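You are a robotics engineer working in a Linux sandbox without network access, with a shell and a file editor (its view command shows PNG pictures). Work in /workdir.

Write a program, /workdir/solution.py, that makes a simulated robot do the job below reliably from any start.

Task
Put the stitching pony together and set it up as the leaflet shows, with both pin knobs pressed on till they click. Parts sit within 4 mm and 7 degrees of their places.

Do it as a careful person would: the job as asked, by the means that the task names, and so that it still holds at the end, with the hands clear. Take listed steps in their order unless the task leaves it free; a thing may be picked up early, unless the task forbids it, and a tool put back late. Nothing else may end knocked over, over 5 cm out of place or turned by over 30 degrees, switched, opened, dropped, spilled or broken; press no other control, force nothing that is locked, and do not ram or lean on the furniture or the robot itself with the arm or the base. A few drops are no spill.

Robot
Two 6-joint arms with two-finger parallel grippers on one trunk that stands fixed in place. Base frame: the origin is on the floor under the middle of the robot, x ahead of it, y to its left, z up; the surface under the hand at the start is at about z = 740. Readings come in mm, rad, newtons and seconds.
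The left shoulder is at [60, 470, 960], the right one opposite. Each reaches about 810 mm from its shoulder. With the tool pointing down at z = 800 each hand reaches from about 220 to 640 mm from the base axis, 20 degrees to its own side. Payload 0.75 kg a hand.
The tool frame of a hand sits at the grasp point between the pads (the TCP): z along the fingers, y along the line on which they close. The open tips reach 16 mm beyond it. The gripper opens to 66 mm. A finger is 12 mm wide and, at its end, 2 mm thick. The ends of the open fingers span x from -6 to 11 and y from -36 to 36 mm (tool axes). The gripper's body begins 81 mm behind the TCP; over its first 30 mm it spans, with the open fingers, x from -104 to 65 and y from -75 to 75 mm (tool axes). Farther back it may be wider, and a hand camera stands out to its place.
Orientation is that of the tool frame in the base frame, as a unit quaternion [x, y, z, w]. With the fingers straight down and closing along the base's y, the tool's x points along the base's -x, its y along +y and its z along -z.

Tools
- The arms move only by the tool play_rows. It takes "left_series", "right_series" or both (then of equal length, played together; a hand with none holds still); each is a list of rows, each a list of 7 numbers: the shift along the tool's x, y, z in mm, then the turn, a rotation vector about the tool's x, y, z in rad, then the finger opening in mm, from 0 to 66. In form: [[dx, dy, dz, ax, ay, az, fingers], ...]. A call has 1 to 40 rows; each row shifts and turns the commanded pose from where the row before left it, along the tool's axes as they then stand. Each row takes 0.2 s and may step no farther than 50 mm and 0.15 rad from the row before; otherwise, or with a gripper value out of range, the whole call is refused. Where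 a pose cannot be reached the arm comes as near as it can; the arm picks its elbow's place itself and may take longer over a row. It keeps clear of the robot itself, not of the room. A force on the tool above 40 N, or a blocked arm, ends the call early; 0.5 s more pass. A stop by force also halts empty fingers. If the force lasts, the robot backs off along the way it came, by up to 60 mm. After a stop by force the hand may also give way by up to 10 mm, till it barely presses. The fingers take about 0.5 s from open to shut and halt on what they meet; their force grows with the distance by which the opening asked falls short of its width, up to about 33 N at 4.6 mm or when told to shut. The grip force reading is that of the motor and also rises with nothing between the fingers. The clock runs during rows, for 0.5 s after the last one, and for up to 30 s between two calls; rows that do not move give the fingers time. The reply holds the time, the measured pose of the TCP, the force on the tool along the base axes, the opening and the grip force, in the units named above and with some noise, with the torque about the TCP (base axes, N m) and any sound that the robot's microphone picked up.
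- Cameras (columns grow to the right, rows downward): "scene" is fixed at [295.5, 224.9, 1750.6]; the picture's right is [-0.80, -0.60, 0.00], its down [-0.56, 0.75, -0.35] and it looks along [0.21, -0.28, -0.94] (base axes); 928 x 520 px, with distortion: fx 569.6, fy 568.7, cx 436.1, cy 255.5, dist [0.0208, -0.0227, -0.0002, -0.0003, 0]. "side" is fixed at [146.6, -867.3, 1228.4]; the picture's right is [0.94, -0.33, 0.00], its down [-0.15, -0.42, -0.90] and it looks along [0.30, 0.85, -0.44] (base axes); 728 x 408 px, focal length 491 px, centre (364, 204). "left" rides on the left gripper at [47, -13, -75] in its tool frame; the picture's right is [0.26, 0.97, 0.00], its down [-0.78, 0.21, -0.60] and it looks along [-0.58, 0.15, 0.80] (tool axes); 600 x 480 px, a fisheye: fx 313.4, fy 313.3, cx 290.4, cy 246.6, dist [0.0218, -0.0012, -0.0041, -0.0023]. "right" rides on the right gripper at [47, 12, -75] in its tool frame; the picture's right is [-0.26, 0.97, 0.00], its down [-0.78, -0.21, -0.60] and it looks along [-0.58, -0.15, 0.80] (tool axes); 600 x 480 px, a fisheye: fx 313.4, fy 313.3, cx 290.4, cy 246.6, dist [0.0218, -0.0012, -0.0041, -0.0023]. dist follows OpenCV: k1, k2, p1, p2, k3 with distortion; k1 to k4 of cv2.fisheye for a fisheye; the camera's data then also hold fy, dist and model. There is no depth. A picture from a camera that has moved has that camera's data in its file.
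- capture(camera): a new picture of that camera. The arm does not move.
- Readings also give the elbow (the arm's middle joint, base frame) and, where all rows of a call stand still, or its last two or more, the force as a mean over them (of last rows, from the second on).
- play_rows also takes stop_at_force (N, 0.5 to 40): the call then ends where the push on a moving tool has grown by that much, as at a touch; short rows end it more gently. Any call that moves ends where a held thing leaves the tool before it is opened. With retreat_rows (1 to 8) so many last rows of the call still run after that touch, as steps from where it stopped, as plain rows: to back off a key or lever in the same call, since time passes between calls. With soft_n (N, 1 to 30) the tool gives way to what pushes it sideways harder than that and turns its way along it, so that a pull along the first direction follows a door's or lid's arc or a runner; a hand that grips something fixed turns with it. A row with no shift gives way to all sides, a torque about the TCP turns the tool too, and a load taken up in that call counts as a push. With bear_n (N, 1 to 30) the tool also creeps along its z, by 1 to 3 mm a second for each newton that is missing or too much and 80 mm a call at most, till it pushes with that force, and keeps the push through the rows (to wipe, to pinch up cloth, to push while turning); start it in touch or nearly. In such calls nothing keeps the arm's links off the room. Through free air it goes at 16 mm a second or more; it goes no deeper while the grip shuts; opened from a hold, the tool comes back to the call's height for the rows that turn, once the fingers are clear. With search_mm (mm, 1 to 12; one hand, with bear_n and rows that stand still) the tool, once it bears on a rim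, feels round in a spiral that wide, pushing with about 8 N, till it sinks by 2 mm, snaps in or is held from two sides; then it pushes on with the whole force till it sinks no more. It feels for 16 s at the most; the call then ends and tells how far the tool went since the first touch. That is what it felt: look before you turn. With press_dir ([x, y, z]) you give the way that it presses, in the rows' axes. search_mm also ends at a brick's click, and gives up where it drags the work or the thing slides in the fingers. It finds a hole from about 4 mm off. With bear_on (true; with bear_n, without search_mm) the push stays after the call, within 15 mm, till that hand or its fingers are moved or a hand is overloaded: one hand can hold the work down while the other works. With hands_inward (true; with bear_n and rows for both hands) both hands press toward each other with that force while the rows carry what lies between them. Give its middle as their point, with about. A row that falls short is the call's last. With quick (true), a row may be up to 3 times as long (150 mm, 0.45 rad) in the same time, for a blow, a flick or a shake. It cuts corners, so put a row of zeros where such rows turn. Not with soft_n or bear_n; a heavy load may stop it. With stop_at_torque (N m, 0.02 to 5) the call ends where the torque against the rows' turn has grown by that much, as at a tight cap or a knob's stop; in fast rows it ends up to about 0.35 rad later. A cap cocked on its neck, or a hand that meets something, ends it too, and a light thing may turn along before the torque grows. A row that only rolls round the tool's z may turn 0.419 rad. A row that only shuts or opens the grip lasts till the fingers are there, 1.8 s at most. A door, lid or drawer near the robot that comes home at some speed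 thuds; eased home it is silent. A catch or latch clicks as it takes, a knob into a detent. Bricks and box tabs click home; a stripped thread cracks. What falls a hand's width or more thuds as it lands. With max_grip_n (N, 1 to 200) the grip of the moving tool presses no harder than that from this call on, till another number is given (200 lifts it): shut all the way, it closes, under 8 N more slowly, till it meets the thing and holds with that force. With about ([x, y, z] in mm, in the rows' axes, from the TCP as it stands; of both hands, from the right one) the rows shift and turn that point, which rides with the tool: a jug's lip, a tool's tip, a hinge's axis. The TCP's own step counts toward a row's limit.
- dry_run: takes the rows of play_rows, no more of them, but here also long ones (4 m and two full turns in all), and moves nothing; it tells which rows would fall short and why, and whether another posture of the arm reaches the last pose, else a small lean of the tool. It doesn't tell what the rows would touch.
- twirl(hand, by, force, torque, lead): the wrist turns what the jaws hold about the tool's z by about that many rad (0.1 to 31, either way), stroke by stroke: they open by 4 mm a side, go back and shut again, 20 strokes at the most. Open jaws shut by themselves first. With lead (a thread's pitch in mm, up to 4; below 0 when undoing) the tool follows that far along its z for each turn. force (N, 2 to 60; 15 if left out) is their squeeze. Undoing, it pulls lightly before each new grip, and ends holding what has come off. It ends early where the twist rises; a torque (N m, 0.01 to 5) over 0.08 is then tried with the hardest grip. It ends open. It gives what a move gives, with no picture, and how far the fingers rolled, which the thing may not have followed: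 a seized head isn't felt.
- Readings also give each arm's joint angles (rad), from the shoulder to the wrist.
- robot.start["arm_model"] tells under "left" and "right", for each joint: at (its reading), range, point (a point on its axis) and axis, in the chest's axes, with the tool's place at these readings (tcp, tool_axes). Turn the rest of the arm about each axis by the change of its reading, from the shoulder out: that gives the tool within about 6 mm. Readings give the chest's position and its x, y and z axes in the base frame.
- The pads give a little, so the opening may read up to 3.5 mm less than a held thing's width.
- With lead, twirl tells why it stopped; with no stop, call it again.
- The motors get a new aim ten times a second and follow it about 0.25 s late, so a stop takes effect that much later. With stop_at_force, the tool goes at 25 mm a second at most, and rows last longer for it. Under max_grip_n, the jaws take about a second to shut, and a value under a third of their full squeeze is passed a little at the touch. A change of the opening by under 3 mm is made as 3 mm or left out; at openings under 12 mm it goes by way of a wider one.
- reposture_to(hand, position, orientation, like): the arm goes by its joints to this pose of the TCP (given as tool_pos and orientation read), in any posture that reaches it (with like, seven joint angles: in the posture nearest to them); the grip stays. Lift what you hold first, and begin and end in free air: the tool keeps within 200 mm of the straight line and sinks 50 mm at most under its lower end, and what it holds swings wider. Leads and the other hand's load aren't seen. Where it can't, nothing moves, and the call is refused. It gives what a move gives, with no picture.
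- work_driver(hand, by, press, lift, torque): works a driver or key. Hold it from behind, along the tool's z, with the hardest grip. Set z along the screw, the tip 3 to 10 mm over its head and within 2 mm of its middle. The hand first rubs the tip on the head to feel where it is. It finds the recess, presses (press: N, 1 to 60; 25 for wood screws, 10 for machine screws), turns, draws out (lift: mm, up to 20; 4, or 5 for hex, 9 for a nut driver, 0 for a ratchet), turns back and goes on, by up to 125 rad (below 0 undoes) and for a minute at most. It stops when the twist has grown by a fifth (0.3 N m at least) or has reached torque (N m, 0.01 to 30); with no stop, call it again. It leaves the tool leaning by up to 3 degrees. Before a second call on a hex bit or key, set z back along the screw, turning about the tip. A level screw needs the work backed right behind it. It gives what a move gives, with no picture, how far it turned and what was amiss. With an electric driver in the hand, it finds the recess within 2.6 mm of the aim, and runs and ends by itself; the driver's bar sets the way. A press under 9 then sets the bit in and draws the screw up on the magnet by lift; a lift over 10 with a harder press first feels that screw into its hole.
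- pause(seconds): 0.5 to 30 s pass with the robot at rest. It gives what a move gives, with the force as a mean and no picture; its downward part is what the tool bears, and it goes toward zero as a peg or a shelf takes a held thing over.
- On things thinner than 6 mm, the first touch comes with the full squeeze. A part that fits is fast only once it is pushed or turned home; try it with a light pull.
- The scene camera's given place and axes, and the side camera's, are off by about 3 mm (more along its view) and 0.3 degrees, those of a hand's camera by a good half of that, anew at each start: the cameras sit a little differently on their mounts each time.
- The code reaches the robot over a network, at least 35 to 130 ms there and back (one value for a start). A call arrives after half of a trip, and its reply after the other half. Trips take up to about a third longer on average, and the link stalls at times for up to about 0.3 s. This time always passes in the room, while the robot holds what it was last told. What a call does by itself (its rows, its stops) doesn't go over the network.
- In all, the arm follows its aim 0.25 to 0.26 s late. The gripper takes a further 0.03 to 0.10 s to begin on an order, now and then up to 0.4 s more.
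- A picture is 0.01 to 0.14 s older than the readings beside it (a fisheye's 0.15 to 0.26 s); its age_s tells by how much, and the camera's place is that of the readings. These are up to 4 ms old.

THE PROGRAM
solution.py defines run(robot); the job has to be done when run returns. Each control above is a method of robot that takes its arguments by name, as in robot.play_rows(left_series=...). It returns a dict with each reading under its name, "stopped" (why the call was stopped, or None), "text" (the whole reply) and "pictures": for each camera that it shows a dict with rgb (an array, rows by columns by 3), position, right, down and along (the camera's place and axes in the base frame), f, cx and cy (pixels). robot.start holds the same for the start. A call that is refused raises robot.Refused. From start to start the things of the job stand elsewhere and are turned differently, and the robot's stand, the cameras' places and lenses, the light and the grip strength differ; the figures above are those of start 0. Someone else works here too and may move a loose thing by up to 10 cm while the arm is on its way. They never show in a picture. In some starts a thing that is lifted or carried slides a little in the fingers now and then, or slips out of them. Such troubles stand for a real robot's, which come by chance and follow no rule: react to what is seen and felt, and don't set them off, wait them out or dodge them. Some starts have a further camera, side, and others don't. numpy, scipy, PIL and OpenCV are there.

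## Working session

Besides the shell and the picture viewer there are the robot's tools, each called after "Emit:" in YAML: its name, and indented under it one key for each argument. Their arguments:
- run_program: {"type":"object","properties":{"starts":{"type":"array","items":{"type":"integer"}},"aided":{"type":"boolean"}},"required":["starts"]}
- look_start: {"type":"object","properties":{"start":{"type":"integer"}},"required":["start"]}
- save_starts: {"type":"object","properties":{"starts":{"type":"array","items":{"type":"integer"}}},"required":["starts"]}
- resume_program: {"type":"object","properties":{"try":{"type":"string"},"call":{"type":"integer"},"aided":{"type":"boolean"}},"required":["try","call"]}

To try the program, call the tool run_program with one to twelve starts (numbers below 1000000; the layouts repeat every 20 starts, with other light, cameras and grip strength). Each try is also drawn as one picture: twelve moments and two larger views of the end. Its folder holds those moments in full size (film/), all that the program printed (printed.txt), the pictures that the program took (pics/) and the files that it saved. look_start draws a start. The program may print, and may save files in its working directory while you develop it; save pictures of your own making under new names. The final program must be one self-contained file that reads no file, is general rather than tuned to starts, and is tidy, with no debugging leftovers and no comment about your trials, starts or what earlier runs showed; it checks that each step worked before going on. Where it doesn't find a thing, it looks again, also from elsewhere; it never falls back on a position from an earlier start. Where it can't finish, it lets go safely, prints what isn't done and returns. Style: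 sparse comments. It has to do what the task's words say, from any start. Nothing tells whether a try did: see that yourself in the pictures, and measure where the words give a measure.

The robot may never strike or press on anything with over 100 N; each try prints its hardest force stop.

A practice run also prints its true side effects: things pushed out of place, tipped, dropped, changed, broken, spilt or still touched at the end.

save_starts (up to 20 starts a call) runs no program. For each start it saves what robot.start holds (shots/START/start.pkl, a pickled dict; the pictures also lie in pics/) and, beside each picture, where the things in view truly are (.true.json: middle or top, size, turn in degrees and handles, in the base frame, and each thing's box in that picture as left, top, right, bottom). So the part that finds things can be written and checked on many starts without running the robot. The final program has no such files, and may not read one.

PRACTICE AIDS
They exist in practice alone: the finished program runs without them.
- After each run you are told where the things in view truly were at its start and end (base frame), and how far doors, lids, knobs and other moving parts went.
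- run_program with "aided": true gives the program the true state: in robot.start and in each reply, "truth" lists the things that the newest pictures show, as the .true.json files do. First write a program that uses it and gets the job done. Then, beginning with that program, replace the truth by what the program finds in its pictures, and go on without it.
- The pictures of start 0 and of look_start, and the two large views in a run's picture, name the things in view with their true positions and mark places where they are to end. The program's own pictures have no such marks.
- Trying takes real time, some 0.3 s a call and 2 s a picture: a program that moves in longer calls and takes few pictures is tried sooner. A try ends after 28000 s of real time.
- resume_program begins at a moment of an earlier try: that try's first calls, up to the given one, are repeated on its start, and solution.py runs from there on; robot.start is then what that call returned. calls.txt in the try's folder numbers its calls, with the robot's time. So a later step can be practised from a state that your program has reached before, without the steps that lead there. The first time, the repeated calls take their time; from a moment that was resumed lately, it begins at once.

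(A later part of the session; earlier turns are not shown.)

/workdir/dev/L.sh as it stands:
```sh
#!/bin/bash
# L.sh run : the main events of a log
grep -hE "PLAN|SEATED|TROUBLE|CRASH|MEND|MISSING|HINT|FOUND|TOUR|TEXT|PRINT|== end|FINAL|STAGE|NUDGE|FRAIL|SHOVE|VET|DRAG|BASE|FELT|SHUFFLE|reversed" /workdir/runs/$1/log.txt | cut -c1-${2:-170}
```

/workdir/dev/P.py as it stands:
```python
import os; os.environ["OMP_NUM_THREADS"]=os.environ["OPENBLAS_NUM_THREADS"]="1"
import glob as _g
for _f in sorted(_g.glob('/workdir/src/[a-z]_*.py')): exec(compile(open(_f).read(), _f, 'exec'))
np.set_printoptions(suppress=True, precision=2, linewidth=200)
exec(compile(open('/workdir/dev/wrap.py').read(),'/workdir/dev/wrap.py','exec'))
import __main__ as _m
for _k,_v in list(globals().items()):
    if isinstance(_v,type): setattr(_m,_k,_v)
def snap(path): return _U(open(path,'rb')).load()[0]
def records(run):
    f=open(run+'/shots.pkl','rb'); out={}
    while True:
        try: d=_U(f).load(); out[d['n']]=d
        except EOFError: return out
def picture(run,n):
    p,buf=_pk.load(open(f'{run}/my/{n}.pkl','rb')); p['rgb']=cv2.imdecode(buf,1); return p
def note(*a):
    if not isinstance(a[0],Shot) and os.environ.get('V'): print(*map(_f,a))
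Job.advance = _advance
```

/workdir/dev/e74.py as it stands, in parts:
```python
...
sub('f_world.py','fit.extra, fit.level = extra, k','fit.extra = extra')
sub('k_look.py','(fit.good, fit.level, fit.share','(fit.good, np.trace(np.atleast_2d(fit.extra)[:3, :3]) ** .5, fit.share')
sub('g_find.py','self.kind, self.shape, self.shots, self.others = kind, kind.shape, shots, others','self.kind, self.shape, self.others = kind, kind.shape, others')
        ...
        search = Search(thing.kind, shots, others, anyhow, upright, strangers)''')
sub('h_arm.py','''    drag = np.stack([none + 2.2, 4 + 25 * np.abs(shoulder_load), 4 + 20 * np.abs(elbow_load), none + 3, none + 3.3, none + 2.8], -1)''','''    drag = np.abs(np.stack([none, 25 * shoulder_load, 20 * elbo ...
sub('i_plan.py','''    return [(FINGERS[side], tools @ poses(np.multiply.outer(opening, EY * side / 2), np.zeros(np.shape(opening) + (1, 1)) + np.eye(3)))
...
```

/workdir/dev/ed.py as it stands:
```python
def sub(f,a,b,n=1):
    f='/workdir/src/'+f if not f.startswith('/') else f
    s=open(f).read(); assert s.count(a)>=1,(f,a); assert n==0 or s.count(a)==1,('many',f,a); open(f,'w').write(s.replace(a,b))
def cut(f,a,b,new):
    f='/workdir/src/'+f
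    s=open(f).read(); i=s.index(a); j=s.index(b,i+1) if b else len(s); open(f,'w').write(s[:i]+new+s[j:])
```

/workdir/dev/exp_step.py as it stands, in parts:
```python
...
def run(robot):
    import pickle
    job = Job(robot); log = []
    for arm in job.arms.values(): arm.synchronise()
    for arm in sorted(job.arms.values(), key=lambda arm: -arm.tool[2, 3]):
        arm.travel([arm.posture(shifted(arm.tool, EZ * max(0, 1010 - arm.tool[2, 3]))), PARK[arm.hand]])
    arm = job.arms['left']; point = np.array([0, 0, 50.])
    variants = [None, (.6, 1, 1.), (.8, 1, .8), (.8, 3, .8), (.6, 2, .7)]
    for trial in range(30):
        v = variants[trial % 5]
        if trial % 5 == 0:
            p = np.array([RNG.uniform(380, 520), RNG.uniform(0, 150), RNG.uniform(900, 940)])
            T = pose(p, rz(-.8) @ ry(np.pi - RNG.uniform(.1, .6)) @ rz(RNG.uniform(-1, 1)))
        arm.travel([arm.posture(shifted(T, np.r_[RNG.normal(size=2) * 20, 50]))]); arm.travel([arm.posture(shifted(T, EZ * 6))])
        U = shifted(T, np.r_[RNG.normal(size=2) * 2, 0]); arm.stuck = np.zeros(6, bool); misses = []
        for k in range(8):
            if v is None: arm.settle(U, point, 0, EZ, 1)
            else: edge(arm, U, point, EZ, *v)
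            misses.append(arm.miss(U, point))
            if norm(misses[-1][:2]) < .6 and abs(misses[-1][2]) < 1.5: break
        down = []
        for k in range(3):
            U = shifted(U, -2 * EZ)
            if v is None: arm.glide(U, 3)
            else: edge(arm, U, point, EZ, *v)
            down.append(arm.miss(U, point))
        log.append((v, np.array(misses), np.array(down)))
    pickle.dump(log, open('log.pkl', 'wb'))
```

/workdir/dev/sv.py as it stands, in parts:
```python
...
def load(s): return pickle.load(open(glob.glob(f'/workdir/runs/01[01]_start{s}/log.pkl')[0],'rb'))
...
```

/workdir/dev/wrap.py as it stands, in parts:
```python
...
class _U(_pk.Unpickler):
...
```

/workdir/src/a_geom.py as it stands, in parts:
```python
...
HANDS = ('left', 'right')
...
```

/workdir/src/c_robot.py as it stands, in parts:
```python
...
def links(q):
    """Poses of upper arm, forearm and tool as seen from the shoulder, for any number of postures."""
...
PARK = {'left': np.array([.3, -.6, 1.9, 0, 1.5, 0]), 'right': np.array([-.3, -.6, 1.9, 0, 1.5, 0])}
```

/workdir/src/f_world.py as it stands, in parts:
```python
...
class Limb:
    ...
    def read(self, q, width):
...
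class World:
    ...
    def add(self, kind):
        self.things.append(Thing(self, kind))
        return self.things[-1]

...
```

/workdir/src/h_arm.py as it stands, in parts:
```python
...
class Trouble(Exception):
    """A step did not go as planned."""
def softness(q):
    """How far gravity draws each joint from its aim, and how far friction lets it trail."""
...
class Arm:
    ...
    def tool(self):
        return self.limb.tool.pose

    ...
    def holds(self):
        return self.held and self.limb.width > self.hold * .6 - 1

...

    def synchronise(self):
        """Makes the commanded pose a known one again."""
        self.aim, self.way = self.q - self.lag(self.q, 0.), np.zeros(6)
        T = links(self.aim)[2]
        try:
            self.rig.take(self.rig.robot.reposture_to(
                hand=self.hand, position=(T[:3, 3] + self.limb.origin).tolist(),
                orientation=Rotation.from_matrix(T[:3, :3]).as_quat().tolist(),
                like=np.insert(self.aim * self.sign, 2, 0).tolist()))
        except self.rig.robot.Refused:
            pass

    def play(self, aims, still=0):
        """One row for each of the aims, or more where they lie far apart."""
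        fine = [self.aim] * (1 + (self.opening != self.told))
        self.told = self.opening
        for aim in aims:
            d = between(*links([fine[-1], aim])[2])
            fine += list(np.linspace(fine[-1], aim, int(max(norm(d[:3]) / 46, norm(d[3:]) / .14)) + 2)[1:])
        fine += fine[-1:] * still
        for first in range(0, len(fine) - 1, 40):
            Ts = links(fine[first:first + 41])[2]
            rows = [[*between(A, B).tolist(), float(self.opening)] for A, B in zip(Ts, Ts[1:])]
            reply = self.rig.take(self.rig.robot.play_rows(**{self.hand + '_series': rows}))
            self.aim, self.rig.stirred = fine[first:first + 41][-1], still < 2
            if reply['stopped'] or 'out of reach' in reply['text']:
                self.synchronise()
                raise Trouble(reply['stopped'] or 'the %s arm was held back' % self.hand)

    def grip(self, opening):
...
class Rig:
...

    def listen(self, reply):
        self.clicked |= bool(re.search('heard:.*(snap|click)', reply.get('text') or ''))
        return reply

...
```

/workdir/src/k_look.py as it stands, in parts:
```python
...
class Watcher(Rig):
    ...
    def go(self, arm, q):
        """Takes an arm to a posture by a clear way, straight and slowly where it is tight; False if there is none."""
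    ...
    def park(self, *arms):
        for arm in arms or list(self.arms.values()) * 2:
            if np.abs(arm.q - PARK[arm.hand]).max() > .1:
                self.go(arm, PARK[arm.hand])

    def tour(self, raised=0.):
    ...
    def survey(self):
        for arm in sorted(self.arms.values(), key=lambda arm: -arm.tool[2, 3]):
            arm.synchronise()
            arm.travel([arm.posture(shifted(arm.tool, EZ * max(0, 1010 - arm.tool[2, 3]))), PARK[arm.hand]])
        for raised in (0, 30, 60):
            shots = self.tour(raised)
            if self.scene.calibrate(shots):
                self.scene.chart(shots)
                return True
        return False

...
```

```bash
cd /workdir/dev; cat > t41.py <<'EOF'
"""cartesian desync at the snapshots: t41.py RUN"""
from sv import *
import sys,re,P
for r in sys.argv[1:]:
  run='/workdir/runs/'+r; print(r)
  calls=[l.split() for l in open(run+'/calls.txt')]
  text={int(l.split('/')[0]):l for l in open(run+'/log.txt') if ' TEXT ' in l}
  last=0
  for f in sorted(glob.glob(run+'/snap*.pkl'),key=lambda f:int(re.findall(r'snap(\d+)',f)[0])):
    job,st=P._U(open(f,'rb')).load(); n=st['calls']; out=f'{n:5d}'
    for h in HANDS:
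        a=job.arms[h]
        if a.aim is None: continue
        sag,drag=softness(a.q); E=links(a.aim+sag-a.way*drag)[2]; M=links(a.q)[2]
        out+=f'  {h[0]} '+' '.join('%5.1f'%v for v in (M-E)[:3,3])+(' P' if np.abs(a.q-PARK[h]).max()<.1 else '  ')
    out+=' '+' '.join(('stop' if 'stopped' in t else 'none')+('L' if 'left' in t else 'R' if 'right' in t else '?') for k,t in text.items() if last<k<=n and 'heard' not in t)
    last=n; print(out)
EOF
python3 t41.py 034_start54 034_start44 036_start76 | head -90
```

```text
034_start54
    0 
   32  l  -0.4   1.1   4.1 P  r   0.1  -0.9  -0.9 P 
   64  l  -1.0   0.9   0.3    r  -1.1  -1.6   3.2 P 
   96  l  -2.0  -1.2   0.3    r  -1.2  -1.7   3.3 P 
  150  l  -3.2  -0.2  -0.3    r   1.9   0.7   0.1   
  210  l   0.3  -0.3   0.8    r   0.9   1.7   0.1   
  272  l  -1.4   0.4   0.6    r  -0.1   3.0  -0.6   
  314  l  -2.3   1.0   0.2    r  -0.3  -0.3  -2.3 P 
  370  l   0.3   1.0   1.6    r   2.0   0.3   1.9   stopL
  406  l  -1.4  -0.2  -2.0 P  r  -0.7  -0.5   2.2   
  465  l   0.3  -1.4  -2.5    r  -0.3  -1.6   5.7   
  537  l   2.1  -2.5  -1.6    r  -1.0  -2.2   5.0   
  577  l  -0.9   0.9   3.8 P  r  -0.9  -1.4   4.5   
  613  l  -1.3   0.7   4.3 P  r  -1.3  -1.2   3.5   
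  691  l  -1.6   0.4  -1.0    r  -0.9  -1.5   4.1   
  724  l  -3.5   0.4  -3.9 P  r  -0.7  -1.3   3.1   
  795  l   0.7   0.2  -0.7    r   0.1   0.1   5.3   
  852  l   0.7  -1.0   2.2    r  -2.9   0.2   5.1   stopL
  907  l   1.2   0.7   0.3    r  -3.0  -0.9   7.5   
  946  l   0.3  -0.6  -3.9 P  r  -2.6  -1.8   6.6   
 1016  l   0.0   1.3   1.5    r  -3.8  -2.2   9.2   
 1057  l  -2.1  -1.0  -2.5 P  r  -1.3  -0.9   7.5   
 1129  l   1.0   0.7  -1.2    r  -0.1  -3.0   6.4   
 1186  l   0.5   0.8  -0.4    r  -3.7  -0.6   6.2   
 1224  l  -1.2  -0.3  -3.0 P  r  -1.9  -1.8   7.6   
 1287  l   0.2   0.4   0.1    r  -0.9   1.2   5.9   
 1347  l  -2.9   0.2  -5.5    r  -0.1  -0.4   0.2   noneR
 1399  l   0.2   1.0  -3.9    r  -0.1  -1.5  -0.1   
 1420  l  -0.2   0.7   0.3    r  -0.7  -3.3  -2.0 P 
034_start44
    0 
   32  l   0.1   1.8   3.3 P  r   0.1  -0.7   2.0 P 
   65  l  -0.8   2.1   3.8 P  r   0.6   1.0   2.1   
  100  l  -0.3   0.6   0.0    r  -1.1   0.8  -1.2 P 
  151  l  -0.2   1.5  -1.3    r   0.6   0.9  -0.6   
  213  l  -0.4   0.2   1.2    r  -1.1   1.9   0.2   stopL
  269  l   0.8  -0.6   1.8    r  -0.3   0.2   4.4   
  329  l   0.5   0.3   1.6    r  -0.4   1.5   2.9   
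  368  l  -0.4   1.3  -2.1 P  r   0.6  -0.6   3.9   
  421  l   0.7  -0.0   1.0    r  -2.4   0.2   3.8   
  458  l  -0.4   1.8  -1.8 P  r   0.0  -0.1   4.1   
  520  l   0.4   0.6  -0.8    r  -0.6   0.4   3.0   
  606  l  -0.4  -1.7  -1.1    r  -0.5  -0.2   6.1   
  636  l   1.2   1.0   3.5 P  r   0.6  -0.9   5.2   
  643  l   3.2  -0.4   8.5    r  -2.3  -1.9  -0.6 P 
  681  l   0.3   0.1  -0.1 P  r  -0.6  -1.4   5.5   
  760  l   0.8   0.5   0.4    r   0.3  -0.8   5.9   
  834  l   2.0   0.6   0.4    r  -2.2   1.3   4.3   
  890  l   0.9   1.8   1.9    r  -2.9   1.2   8.7   stopL
  947  l   0.4   0.7   1.8    r  -2.4  -0.6   8.9   
  985  l  -1.5   0.1  -2.1 P  r  -1.8  -1.5   6.9   
 1054  l  -0.3   0.2   0.5    r  -2.8  -0.5   8.1   
 1092  l  -2.6   0.8  -2.7 P  r  -0.6  -1.1   9.4   
 1162  l   0.1   1.0  -0.1    r  -2.4  -0.1   8.3   
 1223  l  -0.3   1.0   1.4    r  -2.7  -1.4   8.7   
 1259  l  -2.5   0.5  -2.2 P  r   0.7  -3.1   8.4   
 1315  l   0.5   1.4   2.2    r  -2.4  -0.0   7.3   
 1377  l  -0.3   2.4  -5.0    r   0.8  -0.9   1.6   noneR
 1434  l  -1.5  -0.1   6.5    r  -1.3   0.8   1.3   stopR
 1457  l  -2.5   1.4   3.7    r  -2.8  -0.2  -2.3 P 
036_start76
    0 
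   32  l   1.9  -1.2   4.3 P  r  -0.8   3.1  -1.9 P 
   69  l   0.3  -0.2   0.9    r  -1.7   2.6   2.7 P 
  121  l   0.6   0.1   0.6    r   0.7   1.9   3.0   stopL
  185  l   1.5  -0.2  -0.4    r  -0.2   3.1   4.3   stopL
  245  l   0.9  -0.2   0.9    r   0.5   4.6   9.4   stopL
  283  l  -1.2  -0.6  -2.5 P  r   1.9   2.0  12.2   
  341  l   0.4   1.7   0.5    r   1.5   5.3  10.6   noneL
  380  l  -2.4  -1.7  -1.7 P  r  -1.4   1.3  10.8   
  436  l  -0.1   0.1  -0.0    r   2.5   1.9  12.0   noneL
  478  l  -2.8   0.7  -2.7 P  r  -0.4   1.9   9.1   
  531  l  -1.3  -0.7  -1.9 P  r   0.5   0.9  12.7   
  578  l  -2.8  -2.2  -5.0 P  r   0.2   0.2  14.2   
  726  l  -1.9  -2.5  -0.3 P  r   1.1  -1.5  12.4   
  738  l  -2.9  -2.4  -0.9 P  r   2.0  -2.8  13.8   
  744  l  -3.1  -2.4  -0.9 P  r   1.3  -1.9  13.6   
  793  l  -2.9  -0.8  -3.3 P  r  -0.7  -2.9  11.8   
  865  l   2.2  -0.8  -1.3    r   1.7  -2.5  13.2   
  890  l  -3.3  -1.4  -1.8 P  r   2.5  -1.7  12.7   
  930  l  -3.7  -1.5  -1.7 P  r   2.9  -2.1  15.0   
  937  l  -3.8  -1.5  -1.6 P  r   2.2  -1.3  14.2   
  968  l  -3.8  -1.4  -1.6 P  r   1.5   2.5  14.8   
  992  l  -3.8  -1.3  -1.6 P  r   4.2  -0.5  14.4   
 1016  l  -3.8  -1.3  -1.6 P  r   2.3  -1.2  15.2   
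 1059  l  -3.8  -1.3  -1.6 P  r   3.3  -3.3  12.4   
 1065  l  -3.8  -1.3  -1.6 P  r   1.4  -2.1  14.6   
 1095  l  -3.8  -1.3  -1.6 P  r   3.4  -3.9  13.8   
 1122  l  -3.8  -1.3  -1.6 P  r   2.8  -2.6  16.5   
```

```bash
cd /workdir; sed -n 226,234p runs/036_start76/calls.txt; cat > solution.py <<'EOF'
import numpy as np
from scipy.spatial.transform import Rotation
def run(robot):
    r = robot.start
    R = Rotation.from_quat(r['right_orientation']).as_matrix()
    print('start', np.round(r['right_tool_pos'], 1), r['right_joint angles'])
    up = R.T @ [0, 0, 6.]
    w = 66.
    for k in range(2):
        for s in (1, -1):
            rows = [[*(s * up), 0, 0, 0, w]] * 3 + [[*(-s * up), 0, 0, 0, w]] * 3 + [[0] * 6 + [w]] * 2
            r = robot.play_rows(right_series=[[float(x) for x in row] for row in rows])
            print('from above' if s > 0 else 'from below', np.round(r['right_tool_pos'], 1), r['right_joint angles'])
EOF
```

```text
226 340.5 s play_rows
227 341.2 s play_rows
228 342.2 s play_rows
229 343.2 s play_rows
230 349.3 s play_rows
231 350.1 s reposture_to
232 351.1 s play_rows
233 352.1 s play_rows
234 353.6 s play_rows
```

Emit:
resume_program:
  try: "036_start76"
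  call: 229

```text
start 76: the program ran to its end; ended at 352 s after 4 calls; force stops 0; side effects: pony jaw1 is still touched; pony jaw1 does not stay where it was left; picture: runs/037_start76/film.png
truly, at the start (base frame, mm): stitching pony base middle [592.0, 54.0, 761.0], turned -91.0 degrees; spacer block middle [359.0, 312.0, 762.0], turned -114.0 degrees; pony jaw middle [318.0, 223.0, 754.0], turned -102.0 degrees; leather jaw cover middle [417.0, -58.0, 751.0], turned -120.0 degrees; pony jaw middle [573.0, 433.0, 749.0], turned -94.0 degrees; leather jaw cover middle [482.0, -225.0, 751.0], turned 101.0 degrees; draw bar middle [335.0, -89.0, 747.0], turned 75.0 degrees; leather washer middle [491.0, -22.0, 757.0], turned 96.0 degrees; wedge middle [498.0, -166.0, 768.0], turned -82.0 degrees; reel pin middle [396.0, 194.0, 785.0], turned -89.0 degrees; thread reel middle [554.0, -189.0, 764.0], turned 90.0 degrees; reel pin middle [396.0, 148.0, 785.0], turned -89.0 degrees; thread reel middle [443.0, -166.0, 764.0], turned -32.0 degrees; needle case middle [496.0, 188.0, 771.0], turned -4.0 degrees; beeswax block middle [333.0, -239.0, 752.0], turned -60.0 degrees; pin knob middle [469.0, 137.0, 749.0], turned -141.0 degrees
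truly, at the end (base frame, mm): stitching pony base middle [592.0, 54.0, 761.0], turned -91.0 degrees; spacer block middle [592.0, 54.0, 811.0], turned 89.0 degrees; pony jaw middle [592.0, 36.0, 838.0], turned -91.0 degrees; leather jaw cover middle [417.0, -58.0, 751.0], turned -120.0 degrees; pony jaw middle [593.0, 71.0, 865.0], turned 89.0 degrees; leather jaw cover middle [482.0, -225.0, 751.0], turned 101.0 degrees; draw bar middle [335.0, -89.0, 747.0], turned 75.0 degrees; leather washer middle [491.0, -22.0, 757.0], turned 96.0 degrees; wedge middle [498.0, -166.0, 768.0], turned -82.0 degrees; reel pin middle [396.0, 194.0, 785.0], turned -89.0 degrees; thread reel middle [554.0, -189.0, 764.0], turned 90.0 degrees; reel pin middle [396.0, 148.0, 785.0], turned -89.0 degrees; thread reel middle [443.0, -166.0, 764.0], turned -32.0 degrees; needle case middle [496.0, 188.0, 771.0], turned -4.0 degrees; beeswax block middle [333.0, -239.0, 752.0], turned -60.0 degrees; pin knob middle [469.0, 137.0, 749.0], turned -141.0 degrees
start [465.9  78.2 869.7] [1.1, 0.937, 0.0, 0.972, -0.981, 0.749, 2.051]
from above [466.4  78.1 869.5] [1.1, 0.937, 0.0, 0.977, -0.995, 0.744, 2.068]
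from below [464.7  76.5 853.5] [1.1, 0.956, 0.0, 0.986, -0.998, 0.737, 2.072]
from above [465.7  76.9 866.6] [1.1, 0.939, 0.0, 0.983, -0.993, 0.744, 2.066]
from below [464.8  76.  854.2] [1.1, 0.956, 0.0, 0.984, -0.997, 0.74, 2.07]
```

Emit:
resume_program:
  try: "036_start76"
  call: 230

```text
start 76: the program ran to its end; ended at 358 s after 4 calls; force stops 0; side effects: pony jaw1 is still touched; picture: runs/038_start76/film.png
truly, at the start (base frame, mm): stitching pony base middle [592.0, 54.0, 761.0], turned -91.0 degrees; spacer block middle [359.0, 312.0, 762.0], turned -114.0 degrees; pony jaw middle [318.0, 223.0, 754.0], turned -102.0 degrees; leather jaw cover middle [417.0, -58.0, 751.0], turned -120.0 degrees; pony jaw middle [573.0, 433.0, 749.0], turned -94.0 degrees; leather jaw cover middle [482.0, -225.0, 751.0], turned 101.0 degrees; draw bar middle [335.0, -89.0, 747.0], turned 75.0 degrees; leather washer middle [491.0, -22.0, 757.0], turned 96.0 degrees; wedge middle [498.0, -166.0, 768.0], turned -82.0 degrees; reel pin middle [396.0, 194.0, 785.0], turned -89.0 degrees; thread reel middle [554.0, -189.0, 764.0], turned 90.0 degrees; reel pin middle [396.0, 148.0, 785.0], turned -89.0 degrees; thread reel middle [443.0, -166.0, 764.0], turned -32.0 degrees; needle case middle [496.0, 188.0, 771.0], turned -4.0 degrees; beeswax block middle [333.0, -239.0, 752.0], turned -60.0 degrees; pin knob middle [469.0, 137.0, 749.0], turned -141.0 degrees
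truly, at the end (base frame, mm): stitching pony base middle [592.0, 54.0, 761.0], turned -91.0 degrees; spacer block middle [592.0, 54.0, 811.0], turned 89.0 degrees; pony jaw middle [592.0, 36.0, 838.0], turned -91.0 degrees; leather jaw cover middle [417.0, -58.0, 751.0], turned -120.0 degrees; pony jaw middle [591.0, 73.0, 838.0], turned 89.0 degrees; leather jaw cover middle [482.0, -225.0, 751.0], turned 101.0 degrees; draw bar middle [335.0, -89.0, 747.0], turned 75.0 degrees; leather washer middle [491.0, -22.0, 757.0], turned 96.0 degrees; wedge middle [498.0, -166.0, 768.0], turned -82.0 degrees; reel pin middle [396.0, 194.0, 785.0], turned -89.0 degrees; thread reel middle [554.0, -189.0, 764.0], turned 90.0 degrees; reel pin middle [396.0, 148.0, 785.0], turned -89.0 degrees; thread reel middle [443.0, -166.0, 764.0], turned -32.0 degrees; needle case middle [496.0, 188.0, 771.0], turned -4.0 degrees; beeswax block middle [333.0, -239.0, 752.0], turned -60.0 degrees; pin knob middle [469.0, 137.0, 749.0], turned -141.0 degrees
start [465.5  78.3 868.6] [1.1, 0.939, 0.0, 0.97, -0.974, 0.749, 2.04]
from above [466.3  78.4 870.9] [1.1, 0.937, 0.0, 0.967, -0.976, 0.754, 2.046]
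from below [465.2  77.8 859.9] [1.1, 0.951, 0.0, 0.974, -0.984, 0.742, 2.053]
from above [466.3  78.4 870.6] [1.1, 0.939, 0.0, 0.967, -0.976, 0.752, 2.046]
from below [465.2  77.1 859. ] [1.1, 0.953, 0.0, 0.972, -0.981, 0.747, 2.051]
```

Emit:
resume_program:
  try: "036_start76"
  call: 231

```text
start 76: the program ran to its end; ended at 359 s after 4 calls; force stops 0; side effects: pony jaw1 is still touched; picture: runs/039_start76/film.png
truly, at the start (base frame, mm): stitching pony base middle [592.0, 54.0, 761.0], turned -91.0 degrees; spacer block middle [359.0, 312.0, 762.0], turned -114.0 degrees; pony jaw middle [318.0, 223.0, 754.0], turned -102.0 degrees; leather jaw cover middle [417.0, -58.0, 751.0], turned -120.0 degrees; pony jaw middle [573.0, 433.0, 749.0], turned -94.0 degrees; leather jaw cover middle [482.0, -225.0, 751.0], turned 101.0 degrees; draw bar middle [335.0, -89.0, 747.0], turned 75.0 degrees; leather washer middle [491.0, -22.0, 757.0], turned 96.0 degrees; wedge middle [498.0, -166.0, 768.0], turned -82.0 degrees; reel pin middle [396.0, 194.0, 785.0], turned -89.0 degrees; thread reel middle [554.0, -189.0, 764.0], turned 90.0 degrees; reel pin middle [396.0, 148.0, 785.0], turned -89.0 degrees; thread reel middle [443.0, -166.0, 764.0], turned -32.0 degrees; needle case middle [496.0, 188.0, 771.0], turned -4.0 degrees; beeswax block middle [333.0, -239.0, 752.0], turned -60.0 degrees; pin knob middle [469.0, 137.0, 749.0], turned -141.0 degrees
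truly, at the end (base frame, mm): stitching pony base middle [592.0, 54.0, 761.0], turned -91.0 degrees; spacer block middle [592.0, 54.0, 811.0], turned 89.0 degrees; pony jaw middle [592.0, 36.0, 838.0], turned -91.0 degrees; leather jaw cover middle [417.0, -58.0, 751.0], turned -120.0 degrees; pony jaw middle [591.0, 73.0, 840.0], turned 89.0 degrees; leather jaw cover middle [482.0, -225.0, 751.0], turned 101.0 degrees; draw bar middle [335.0, -89.0, 747.0], turned 75.0 degrees; leather washer middle [491.0, -22.0, 757.0], turned 96.0 degrees; wedge middle [498.0, -166.0, 768.0], turned -82.0 degrees; reel pin middle [396.0, 194.0, 785.0], turned -89.0 degrees; thread reel middle [554.0, -189.0, 764.0], turned 90.0 degrees; reel pin middle [396.0, 148.0, 785.0], turned -89.0 degrees; thread reel middle [443.0, -166.0, 764.0], turned -32.0 degrees; needle case middle [496.0, 188.0, 771.0], turned -4.0 degrees; beeswax block middle [333.0, -239.0, 752.0], turned -60.0 degrees; pin knob middle [469.0, 137.0, 749.0], turned -141.0 degrees
start [465.5  78.3 868.7] [1.1, 0.939, 0.0, 0.97, -0.972, 0.749, 2.04]
from above [465.5  78.3 869.4] [1.1, 0.937, 0.0, 0.97, -0.977, 0.749, 2.051]
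from below [465.5  77.8 859.5] [1.1, 0.951, 0.0, 0.976, -0.984, 0.738, 2.056]
from above [466.5  78.1 871.1] [1.1, 0.937, 0.0, 0.97, -0.976, 0.749, 2.047]
from below [465.3  76.9 858.6] [1.1, 0.953, 0.0, 0.976, -0.981, 0.745, 2.053]
```

```bash
cd /workdir; python3 - <<'EOF'
s=open('solution.py').read()
s=s.replace("    for k in range(2):\n","""    for k in range(3):
        if k == 1:
            r = robot.play_rows(right_series=[[float(x) for x in row] for row in [[*up, 0, 0, 0, w]] * 3 + [[*-up, 0, 0, 0, w]] * 3 + [[0] * 6 + [w]] * 2])
            r = robot.reposture_to(hand='left', position=[float(x) for x in np.add(r['left_tool_pos'], [0, 0, 5])], orientation=list(r['left_orientation']))
            print('repostured')
        if k == 2:
            r = robot.reposture_to(hand='left', position=[float(x) for x in np.add(r['left_tool_pos'], [0, 0, 5])], orientation=list(r['left_orientation']))
            print('repostured')
""")
open('solution.py','w').write(s)
EOF
sed -n 323,327p runs/036_start76/calls.txt
```

```text
323 466.2 s play_rows
324 467.2 s play_rows
325 486.4 s play_rows
326 487.2 s reposture_to
327 487.9 s play_rows
```

Emit:
resume_program:
  try: "036_start76"
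  call: 324

```text
start 76: the program ran to its end; ended at 484 s after 9 calls; force stops 0; side effects: pony cover0 is still touched; picture: runs/040_start76/film.png
truly, at the start (base frame, mm): stitching pony base middle [592.0, 54.0, 761.0], turned -91.0 degrees; spacer block middle [359.0, 312.0, 762.0], turned -114.0 degrees; pony jaw middle [318.0, 223.0, 754.0], turned -102.0 degrees; leather jaw cover middle [417.0, -58.0, 751.0], turned -120.0 degrees; pony jaw middle [573.0, 433.0, 749.0], turned -94.0 degrees; leather jaw cover middle [482.0, -225.0, 751.0], turned 101.0 degrees; draw bar middle [335.0, -89.0, 747.0], turned 75.0 degrees; leather washer middle [491.0, -22.0, 757.0], turned 96.0 degrees; wedge middle [498.0, -166.0, 768.0], turned -82.0 degrees; reel pin middle [396.0, 194.0, 785.0], turned -89.0 degrees; thread reel middle [554.0, -189.0, 764.0], turned 90.0 degrees; reel pin middle [396.0, 148.0, 785.0], turned -89.0 degrees; thread reel middle [443.0, -166.0, 764.0], turned -32.0 degrees; needle case middle [496.0, 188.0, 771.0], turned -4.0 degrees; beeswax block middle [333.0, -239.0, 752.0], turned -60.0 degrees; pin knob middle [469.0, 137.0, 749.0], turned -141.0 degrees
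truly, at the end (base frame, mm): stitching pony base middle [592.0, 54.0, 761.0], turned -91.0 degrees; spacer block middle [592.0, 54.0, 811.0], turned 89.0 degrees; pony jaw middle [591.0, 37.0, 838.0], turned -91.0 degrees; leather jaw cover middle [591.0, 46.0, 925.0], turned -91.0 degrees; pony jaw middle [593.0, 72.0, 838.0], turned 89.0 degrees; leather jaw cover middle [482.0, -225.0, 751.0], turned 101.0 degrees; draw bar middle [335.0, -89.0, 747.0], turned 75.0 degrees; leather washer middle [491.0, -22.0, 757.0], turned 96.0 degrees; wedge middle [498.0, -166.0, 768.0], turned -82.0 degrees; reel pin middle [396.0, 194.0, 785.0], turned -89.0 degrees; thread reel middle [554.0, -189.0, 764.0], turned 90.0 degrees; reel pin middle [396.0, 148.0, 785.0], turned -89.0 degrees; thread reel middle [443.0, -166.0, 764.0], turned -32.0 degrees; needle case middle [496.0, 188.0, 771.0], turned -4.0 degrees; beeswax block middle [333.0, -239.0, 752.0], turned -60.0 degrees; pin knob middle [469.0, 137.0, 749.0], turned -141.0 degrees
start [570.   -3.  997.1] [0.635, 0.799, 0.0, 0.764, 0.508, 0.86, 1.998]
from above [570.   -2.7 998.6] [0.635, 0.799, 0.0, 0.761, 0.508, 0.864, 2.002]
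from below [568.9  -3.2 992.3] [0.635, 0.799, 0.0, 0.777, 0.513, 0.857, 1.995]
repostured
from above [569.3  -3.3 993.4] [0.634, 0.799, 0.0, 0.775, 0.513, 0.857, 1.993]
from below [568.3  -3.8 988.7] [0.634, 0.799, 0.0, 0.789, 0.518, 0.852, 1.99]
repostured
from above [569.7  -3.3 996.4] [0.634, 0.799, 0.0, 0.766, 0.511, 0.86, 1.997]
from below [568.7  -3.8 989.1] [0.634, 0.799, 0.0, 0.789, 0.518, 0.85, 1.988]
```

Emit:
resume_program:
  try: "036_start76"
  call: 325

```text
start 76: the program ran to its end; ended at 503 s after 9 calls; force stops 0; side effects: pony cover0 is still touched; picture: runs/041_start76/film.png
truly, at the start (base frame, mm): stitching pony base middle [592.0, 54.0, 761.0], turned -91.0 degrees; spacer block middle [359.0, 312.0, 762.0], turned -114.0 degrees; pony jaw middle [318.0, 223.0, 754.0], turned -102.0 degrees; leather jaw cover middle [417.0, -58.0, 751.0], turned -120.0 degrees; pony jaw middle [573.0, 433.0, 749.0], turned -94.0 degrees; leather jaw cover middle [482.0, -225.0, 751.0], turned 101.0 degrees; draw bar middle [335.0, -89.0, 747.0], turned 75.0 degrees; leather washer middle [491.0, -22.0, 757.0], turned 96.0 degrees; wedge middle [498.0, -166.0, 768.0], turned -82.0 degrees; reel pin middle [396.0, 194.0, 785.0], turned -89.0 degrees; thread reel middle [554.0, -189.0, 764.0], turned 90.0 degrees; reel pin middle [396.0, 148.0, 785.0], turned -89.0 degrees; thread reel middle [443.0, -166.0, 764.0], turned -32.0 degrees; needle case middle [496.0, 188.0, 771.0], turned -4.0 degrees; beeswax block middle [333.0, -239.0, 752.0], turned -60.0 degrees; pin knob middle [469.0, 137.0, 749.0], turned -141.0 degrees
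truly, at the end (base frame, mm): stitching pony base middle [592.0, 54.0, 761.0], turned -91.0 degrees; spacer block middle [593.0, 55.0, 811.0], turned 89.0 degrees; pony jaw middle [592.0, 38.0, 838.0], turned -91.0 degrees; leather jaw cover middle [591.0, 47.0, 913.0], turned -91.0 degrees; pony jaw middle [593.0, 73.0, 838.0], turned 89.0 degrees; leather jaw cover middle [482.0, -225.0, 751.0], turned 101.0 degrees; draw bar middle [335.0, -89.0, 747.0], turned 75.0 degrees; leather washer middle [491.0, -22.0, 757.0], turned 96.0 degrees; wedge middle [498.0, -166.0, 768.0], turned -82.0 degrees; reel pin middle [396.0, 194.0, 785.0], turned -89.0 degrees; thread reel middle [554.0, -189.0, 764.0], turned 90.0 degrees; reel pin middle [396.0, 148.0, 785.0], turned -89.0 degrees; thread reel middle [443.0, -166.0, 764.0], turned -32.0 degrees; needle case middle [496.0, 188.0, 771.0], turned -4.0 degrees; beeswax block middle [333.0, -239.0, 752.0], turned -60.0 degrees; pin knob middle [469.0, 137.0, 749.0], turned -141.0 degrees
start [570.4  -2.3 996.3] [0.635, 0.803, 0.0, 0.761, 0.508, 0.86, 1.998]
from above [570.2  -2.5 995.8] [0.635, 0.803, 0.0, 0.761, 0.508, 0.864, 2.0]
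from below [568.6  -3.3 988.2] [0.635, 0.803, 0.0, 0.784, 0.517, 0.853, 1.991]
repostured
from above [569.5  -3.1 992. ] [0.635, 0.803, 0.0, 0.773, 0.513, 0.857, 1.995]
from below [568.6  -3.6 988.2] [0.634, 0.801, 0.0, 0.785, 0.517, 0.852, 1.99]
repostured
from above [569.8  -3.  994.4] [0.634, 0.801, 0.0, 0.768, 0.511, 0.86, 1.997]
from below [568.2  -4.2 984.7] [0.634, 0.801, 0.0, 0.796, 0.518, 0.848, 1.986]
```

```bash
cd /workdir/dev; cat > e77.py <<'EOF'
from ed import *
sub('h_arm.py','''                self.synchronise()
                raise Trouble(reply''','''                self.rig.synchronise()
                raise Trouble(reply''')
sub('h_arm.py','''        self.synchronise()
        if not self.holds():''','''        self.rig.synchronise()
        if not self.holds():''')
sub('h_arm.py','''    def listen(self, reply):''','''    def synchronise(self):
        """A stop changes the commanded poses of both arms."""
        for arm in self.arms.values():
            arm.synchronise()

    def listen(self, reply):''')
sub('k_look.py','''            if np.abs(arm.q - PARK[arm.hand]).max() > .1:
                self.go(arm, PARK[arm.hand])
''','''            if np.abs(arm.q - PARK[arm.hand]).max() > .1 and self.go(arm, PARK[arm.hand]):
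                arm.synchronise()
''')
sub('k_look.py','''        for arm in sorted(self.arms.values(), key=lambda arm: -arm.tool[2, 3]):
            arm.synchronise()
''','''        self.synchronise()
        for arm in sorted(self.arms.values(), key=lambda arm: -arm.tool[2, 3]):
''')
EOF
PYTHONPATH=. python3 e77.py
for r in 70 90; do grep -E "DRAG|BASE|draw |gripped" ../runs/036_start$r/log.txt | head -9 | cut -c1-150; done; ./L.sh 036_start96 150 | grep -i "bar"; ./L.sh 036_start70 150 | grep -i "bar";  ./L.sh 036_start90 150 | grep -i "bar"
```

```text
34/16   BASE [0.2 20.0 2.3 20.0 2.2 1.9 5.5 20.0 0.3 0.6 0.0 0.7 0.8 0.8 0.0 20.0]
34/16 DRAG [-36.0 0.0 0.0] 0.00 [0.1 1.3 0.8 1.2 1.1 0.7 3.2 0.7 0.3 0.3 0.0 0.1 0.8 0.8 0.0 1.9]
50/20   gripped 31.00 30.50
52/21   DRAGGED [1.4 9.3 -1.0] [10.2 -8.8 -8.7]
53/21   DRAGGED [-1.1 -0.7 -0.9] [-5.9 7.9 0.0]
62/25   BASE [0.0 1.0 0.7 1.1 1.1 0.6 3.0 0.5 0.2 0.3 0.0 0.1 0.8 0.8 0.0 1.2]
102/39   gripped 43.20 43.80
104/40   draw 0.09
105/40   draw 0.83
34/16   BASE [0.2 20.0 2.4 20.0 2.2 2.0 5.5 20.0 0.3 0.6 0.0 0.7 0.8 0.8 0.0 20.0]
34/16 DRAG [-36.0 0.0 0.0] 0.00 [0.1 1.3 0.8 1.2 1.1 0.7 3.2 0.7 0.3 0.3 0.0 0.1 0.8 0.8 0.0 1.9]
48/20   gripped 31.00 30.50
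50/21   DRAGGED [2.0 8.3 -1.6] [10.0 -8.9 -7.6]
51/21   DRAGGED [-4.3 -3.1 -1.4] [-7.3 8.0 -0.4]
52/21   DRAGGED [-4.1 -3.3 -1.0] [1.3 -2.3 -8.4]
61/25   BASE [0.1 1.0 0.7 1.1 1.1 0.6 3.0 0.5 0.3 0.3 0.0 0.1 0.8 0.8 0.0 1.3]
89/34   gripped 43.10 43.80
91/35   draw 0.39
391/128 PLAN draw bar (right right) 37.25 grasp [3.0 -0.0 -5.0] [0.0 0.0 1.0] 19.80 20
424/139 PLAN draw bar (right) 10.34 grasp [78.9 -0.0 -1.6] [-0.9 0.0 0.5] 33.60 20
499/155   SEATED draw bar True [22.0 0.8 2.2] [21.8 0.4 0.8 0.8 1.6 1.3]
506/159 MEND draw bar 21.66 0.76 1.98
507/159   SHOVE draw bar right 21.66 0.42
524/161   SHOVED draw bar [0.0 0.8 2.0]
556/173   SHOVE draw bar right -0.17 0.24
590/177   SHOVED draw bar [-1.1 0.8 0.2]
599/182   SHOVE draw bar right -0.70 0.20
627/186   SHOVED draw bar [-1.0 0.5 0.5]
1356/411 FINAL draw bar True [0.7 0.3 1.4]
426/136 PLAN draw bar (right left) 17.72 grasp [3.0 0.0 19.0] [0.0 0.0 -1.0] 19.80 0
460/147 PLAN draw bar (left) 8.58 grasp [77.4 0.0 16.9] [-0.4 0.0 -0.9] 33.60 0
570/167   SEATED draw bar True [-0.6 1.0 1.1] [-0.7 -0.5 0.9 -1.0 0.3 -0.2]
635/190   SHOVE draw bar left -0.62 0.09
683/194   SHOVED draw bar [-0.1 1.1 0.9]
1287/378 FINAL draw bar True [0.6 0.5 2.0]
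431/141 PLAN draw bar (right left) 31.93 grasp [45.0 0.0 19.0] [0.0 0.0 -1.0] 33.60 0
473/156 HINT draw bar True 0.91 [379.5 64.6 747.0]
480/159 FOUND draw bar True 0.88 [379.2 64.6 747.0] [-0.0 -0.0 1.0]
480/159 PLAN draw bar (left) 7.93 grasp [76.0 0.0 17.8] [-0.3 0.0 -1.0] 33.60 0
571/175   SEATED draw bar True [-0.5 1.2 0.8] [-0.5 -0.7 1.0 -0.6 0.5 -0.2]
634/198   SHOVE draw bar left -0.48 0.10
683/202   SHOVED draw bar [-0.0 1.4 0.4]
1289/380 FINAL draw bar True [1.1 0.5 1.2]
```

```bash
cd /workdir/runs; awk -F/ '$1>=34 && $1<=64' 036_start70/log.txt | cut -c1-170; cd ../dev; python3 - <<'EOF'
from sv import *
import P,re
for r in ('036_start70','036_start90'):
  for f in sorted(glob.glob(f'/workdir/runs/{r}/snap*.pkl'),key=lambda f:int(re.findall(r'snap(\d+)',f)[0]))[1:]:
    j=snap(f); print(re.findall(r'snap(\d+)',f)[0],j.scene.base.T[:2,3].round(),end='; ')
  print()
EOF
```

```text
34/16   BASE [0.2 20.0 2.3 20.0 2.2 1.9 5.5 20.0 0.3 0.6 0.0 0.7 0.8 0.8 0.0 20.0]
34/16 DRAG [-36.0 0.0 0.0] 0.00 [0.1 1.3 0.8 1.2 1.1 0.7 3.2 0.7 0.3 0.3 0.0 0.1 0.8 0.8 0.0 1.9]
34/16   way left 1 24 1 1
35/16 travel left miss [4.1 2.0 1.0 2.1 -11.2 8.3]
36/17     look left base (True 0.00 0.92 435 1.16) [-0.0 -0.0 -0.0 -0.0 0.0 0.0]
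36/17   way left 1 24 2 1
37/17 travel left miss [-0.9 -6.9 20.0 9.3 0.4 -7.2]
38/18     look left base (True 0.00 0.82 400 1.34) [-0.0 0.0 -0.0 -0.0 0.0 0.0]
41/19     look left base (True 0.00 0.84 346 0.42) [0.0 -0.0 0.0 -0.0 -0.0 -0.0]
41/19   settle 0 [-2.8 1.0 1.2] 0.26 [-1.2 -13.0 19.9 -0.1 -3.9 -3.3]
42/19   settle 1 [-1.4 1.4 -0.6] 0.30 [1.1 -6.1 11.8 -3.2 -3.5 1.2]
43/19   settle 2 [-0.1 0.6 -0.5] 0.17 [-0.2 0.6 0.3 2.1 2.2 -1.2]
44/19   settle 0 [1.7 -0.2 2.8] 0.42 [0.3 -0.8 -4.5 6.4 2.1 -1.2]
45/19   settle 1 [1.8 -0.3 2.5] 0.45 [1.1 -0.9 -3.4 6.1 -1.6 -4.5]
46/19   settle 2 [1.8 -0.2 2.5] 0.43 [1.4 -1.2 -3.0 4.3 -2.0 -3.9]
47/19   settle 3 [1.8 -0.2 2.5] 0.45 [1.3 -1.5 -2.1 6.3 -2.7 -4.6]
49/20     look left base (True 0.00 0.80 203 0.29) [-0.0 -0.0 -0.0 -0.0 0.0 0.0]
50/20   gripped 31.00 30.50
51/21     look left base (True 0.94 0.84 192 0.32) [0.1 0.1 -0.1 0.0 -0.1 0.1]
52/21   DRAGGED [1.4 9.3 -1.0] [10.2 -8.8 -8.7]
53/21   DRAGGED [-1.1 -0.7 -0.9] [-5.9 7.9 0.0]
55/22     look left base (True 0.94 0.81 188 2.54) [-0.2 -1.3 0.5 -1.1 0.4 0.1]
55/22   lifted 31.00 [-1.1 -0.1 -0.3 -0.0 0.9 0.4]
55/22 == advance cpu 59.21 t 149.40
60/23     look left base (True 14.14 0.92 373 2.08) [4.4 20.6 -0.0 -0.0 -0.0 1.1]
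60/23 == advance cpu 59.73 t 159.30
62/25   BASE [0.0 1.0 0.7 1.1 1.1 0.6 3.0 0.5 0.2 0.3 0.0 0.1 0.8 0.8 0.0 1.2]
62/25   VET jaw [766.8 348.3 753.9] inf inf
62/25   FRAIL jaw False inf
62/25   FRAIL jaw True inf
62/25   way left 1 24 2 1
63/25 travel left miss [4.3 1.5 0.7 -16.0 2.7 0.8]
64/26     look left base None [0.0 0.0 0.0 0.0 0.0 0.0]
64/26     look left jaw (True 0.00 0.89 224 0.39) [-0.0 -0.5 0.4 -0.1 0.0 -0.0]
64/26 NUDGE jaw left [766.8 347.8 753.9] [7.2 71.6 -0.0] [0.6 -0.2 -0.8] 765.84 -0.85 3 [795.5 385.1 753.9] 27.60
64/26   way left 1 24 3 2
32 [602.00  57.00]; 60 [543.00  59.00]; 73 [542.00  59.00]; 86 [542.00  59.00]; 142 [543.00  59.00]; 200 [543.00  59.00]; 268 [543.00  59.00]; 330 [543.00  59.00]; 366 [543.00  59.00]; 424 [543.00  59.00]; 458 [543.00  59.00]; 570 [543.00  59.00]; 604 [543.00  59.00]; 684 [543.00  59.00]; 759 [543.00  59.00]; 789 [543.00  59.00]; 796 [543.00  59.00]; 856 [544.00  59.00]; 913 [544.00  59.00]; 978 [544.00  59.00]; 1045 [544.00  60.00]; 1102 [545.00  60.00]; 1160 [545.00  60.00]; 1218 [547.00  60.00]; 1275 [546.00  60.00]; 1296 [545.00  60.00]; 
32 [602.00  56.00]; 59 [548.00  57.00]; 72 [548.00  57.00]; 126 [548.00  57.00]; 180 [548.00  57.00]; 240 [548.00  57.00]; 302 [548.00  57.00]; 325 [548.00  57.00]; 331 [548.00  57.00]; 367 [548.00  57.00]; 429 [548.00  57.00]; 468 [548.00  57.00]; 571 [549.00  57.00]; 606 [549.00  57.00]; 684 [549.00  57.00]; 762 [549.00  57.00]; 820 [550.00  55.00]; 870 [550.00  56.00]; 950 [550.00  56.00]; 1020 [550.00  56.00]; 1083 [550.00  56.00]; 1146 [550.00  56.00]; 1222 [551.00  56.00]; 1277 [550.00  56.00]; 1298 [550.00  56.00]; 
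```

```bash
cd /workdir/runs; for d in 02[2-9]_* 03[0-6]_*; do [ -f $d/log.txt ] && grep -H -E "FOUND (base|rack|pin tray)|base has moved" $d/log.txt | cut -c1-110; done; echo; for d in 029_* 03[1-6]_*; do [ -f $d/log.txt ] && grep -H -E "FOUND" $d/log.txt | head -2 | cut -c1-100; done
```

```text
026_start4/log.txt:1024/339 FOUND base True 0.76 [494.8 144.7 761.6] [-0.0 -0.0 1.0]
032_start38/log.txt:410/139 FOUND rack True 0.78 [463.4 319.7 752.0] [-0.0 0.0 1.0]
032_start38/log.txt:741/271 FOUND base True 0.60 [370.8 59.1 761.6] [0.0 0.0 1.0]
032_start38/log.txt:1022/352 FOUND pin tray True 0.76 [254.9 53.1 752.0] [0.0 -0.0 1.0]
036_start97/log.txt:48/23 FOUND base True 0.85 [606.8 0.9 761.6] [-0.0 0.0 1.0]

029_start24/log.txt:86/36 FOUND spacer True 0.82 [554.8 366.7 781.0] [0.0 -0.0 1.0]
029_start24/log.txt:978/304 FOUND blue reel True 0.77 [323.2 -97.9 764.5] [0.0 -0.0 1.0]
029_start25/log.txt:1280/401 FOUND spacer False 0.33 [581.8 670.6 810.5] [-0.4 -0.4 -0.8]
029_start25/log.txt:1315/419 FOUND spacer True 0.43 [835.5 496.8 788.3] [0.0 0.1 1.0]
029_start26/log.txt:349/121 FOUND cover True 0.91 [370.8 64.3 751.3] [-0.0 -0.0 1.0]
029_start26/log.txt:421/148 FOUND cover True 0.94 [539.6 -70.4 751.3] [0.0 -0.0 1.0]
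029_start27/log.txt:1054/326 FOUND blue reel True 0.78 [455.9 97.4 764.5] [-0.0 0.0 1.0]
029_start27/log.txt:1129/351 FOUND blue reel True 0.86 [516.1 89.0 759.1] [-0.9 0.4 0.0]
029_start33/log.txt:292/105 FOUND jaw True 0.87 [366.7 326.2 756.0] [-0.9 -0.3 0.1]
029_start33/log.txt:331/124 FOUND wedge True 0.80 [380.2 339.0 748.6] [1.0 0.0 -0.0]
031_start1000/log.txt:69/29 FOUND spacer True 0.78 [543.4 140.7 776.2] [-1.0 0.0 0.1]
031_start1000/log.txt:203/71 FOUND jaw True 0.88 [452.4 132.2 764.7] [-1.0 -0.0 -0.0]
031_start1002/log.txt:96/43 FOUND reel pin True 0.37 [434.8 180.7 760.5] [-0.9 -0.0 0.4]
031_start1002/log.txt:129/56 FOUND reel pin True 0.69 [435.2 151.2 778.7] [0.0 -0.0 1.0]
031_start48/log.txt:85/35 FOUND needle case True 0.91 [356.2 -199.8 748.9] [-0.3 -0.9 0.0]
031_start48/log.txt:1044/322 FOUND knob True 0.90 [407.3 -282.6 749.0] [-0.0 0.0 1.0]
031_start50/log.txt:338/116 FOUND cover True 0.89 [320.7 -252.6 751.3] [0.0 0.0 1.0]
031_start57/log.txt:671/210 FOUND draw bar True 0.88 [418.2 -68.2 747.0] [-0.0 0.0 -1.0]
031_start57/log.txt:923/294 FOUND draw bar True 0.86 [414.9 -103.8 747.0] [-0.0 0.0 -1.0]
032_start30/log.txt:376/132 FOUND cover True 0.90 [553.1 -221.0 751.3] [-0.0 0.0 1.0]
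032_start37/log.txt:580/193 FOUND draw bar True 0.78 [399.4 -59.8 754.8] [0.1 1.0 0.0]
032_start37/log.txt:590/198 FOUND wedge True 0.76 [467.7 -114.4 767.8] [-0.0 -0.0 -1.0]
032_start38/log.txt:410/139 FOUND rack True 0.78 [463.4 319.7 752.0] [-0.0 0.0 1.0]
032_start38/log.txt:450/158 FOUND cover False 0.14 [484.6 -0.5 875.6] [0.0 -0.0 1.0]
032_start42/log.txt:119/46 FOUND jaw True 0.86 [692.1 342.5 753.9] [1.0 0.0 0.0]
032_start42/log.txt:473/159 FOUND draw bar True 0.85 [365.0 -137.8 747.0] [0.0 0.0 -1.0]
034_start45/log.txt:318/106 FOUND draw bar True 0.86 [310.4 -196.7 747.0] [0.0 -0.0 1.0]
034_start47/log.txt:685/211 FOUND washer True 0.80 [310.8 203.0 745.9] [-1.0 0.0 0.0]
034_start51/log.txt:317/109 FOUND cover True 0.92 [498.3 -211.5 751.3] [-0.0 -0.0 1.0]
034_start58/log.txt:747/220 FOUND blue reel True 0.79 [407.3 -48.0 764.5] [0.0 -0.0 1.0]
036_start76/log.txt:490/157 FOUND draw bar True 0.91 [407.3 -141.2 747.0] [0.0 -0.0 1.0]
036_start76/log.txt:543/175 FOUND draw bar True 0.71 [424.0 -210.4 747.0] [0.0 0.0 1.0]
036_start81/log.txt:356/121 FOUND cover True 0.89 [605.1 -219.9 751.3] [-0.0 -0.0 1.0]
036_start90/log.txt:480/159 FOUND draw bar True 0.88 [379.2 64.6 747.0] [-0.0 -0.0 1.0]
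036_start96/log.txt:1206/360 FOUND beeswax True 0.82 [309.3 -330.4 751.7] [0.0 -0.0 1.0]
036_start97/log.txt:48/23 FOUND base True 0.85 [606.8 0.9 761.6] [-0.0 0.0 1.0]
036_start97/log.txt:865/283 FOUND cover True 0.86 [551.0 -249.5 749.0] [-1.0 0.0 0.0]
```

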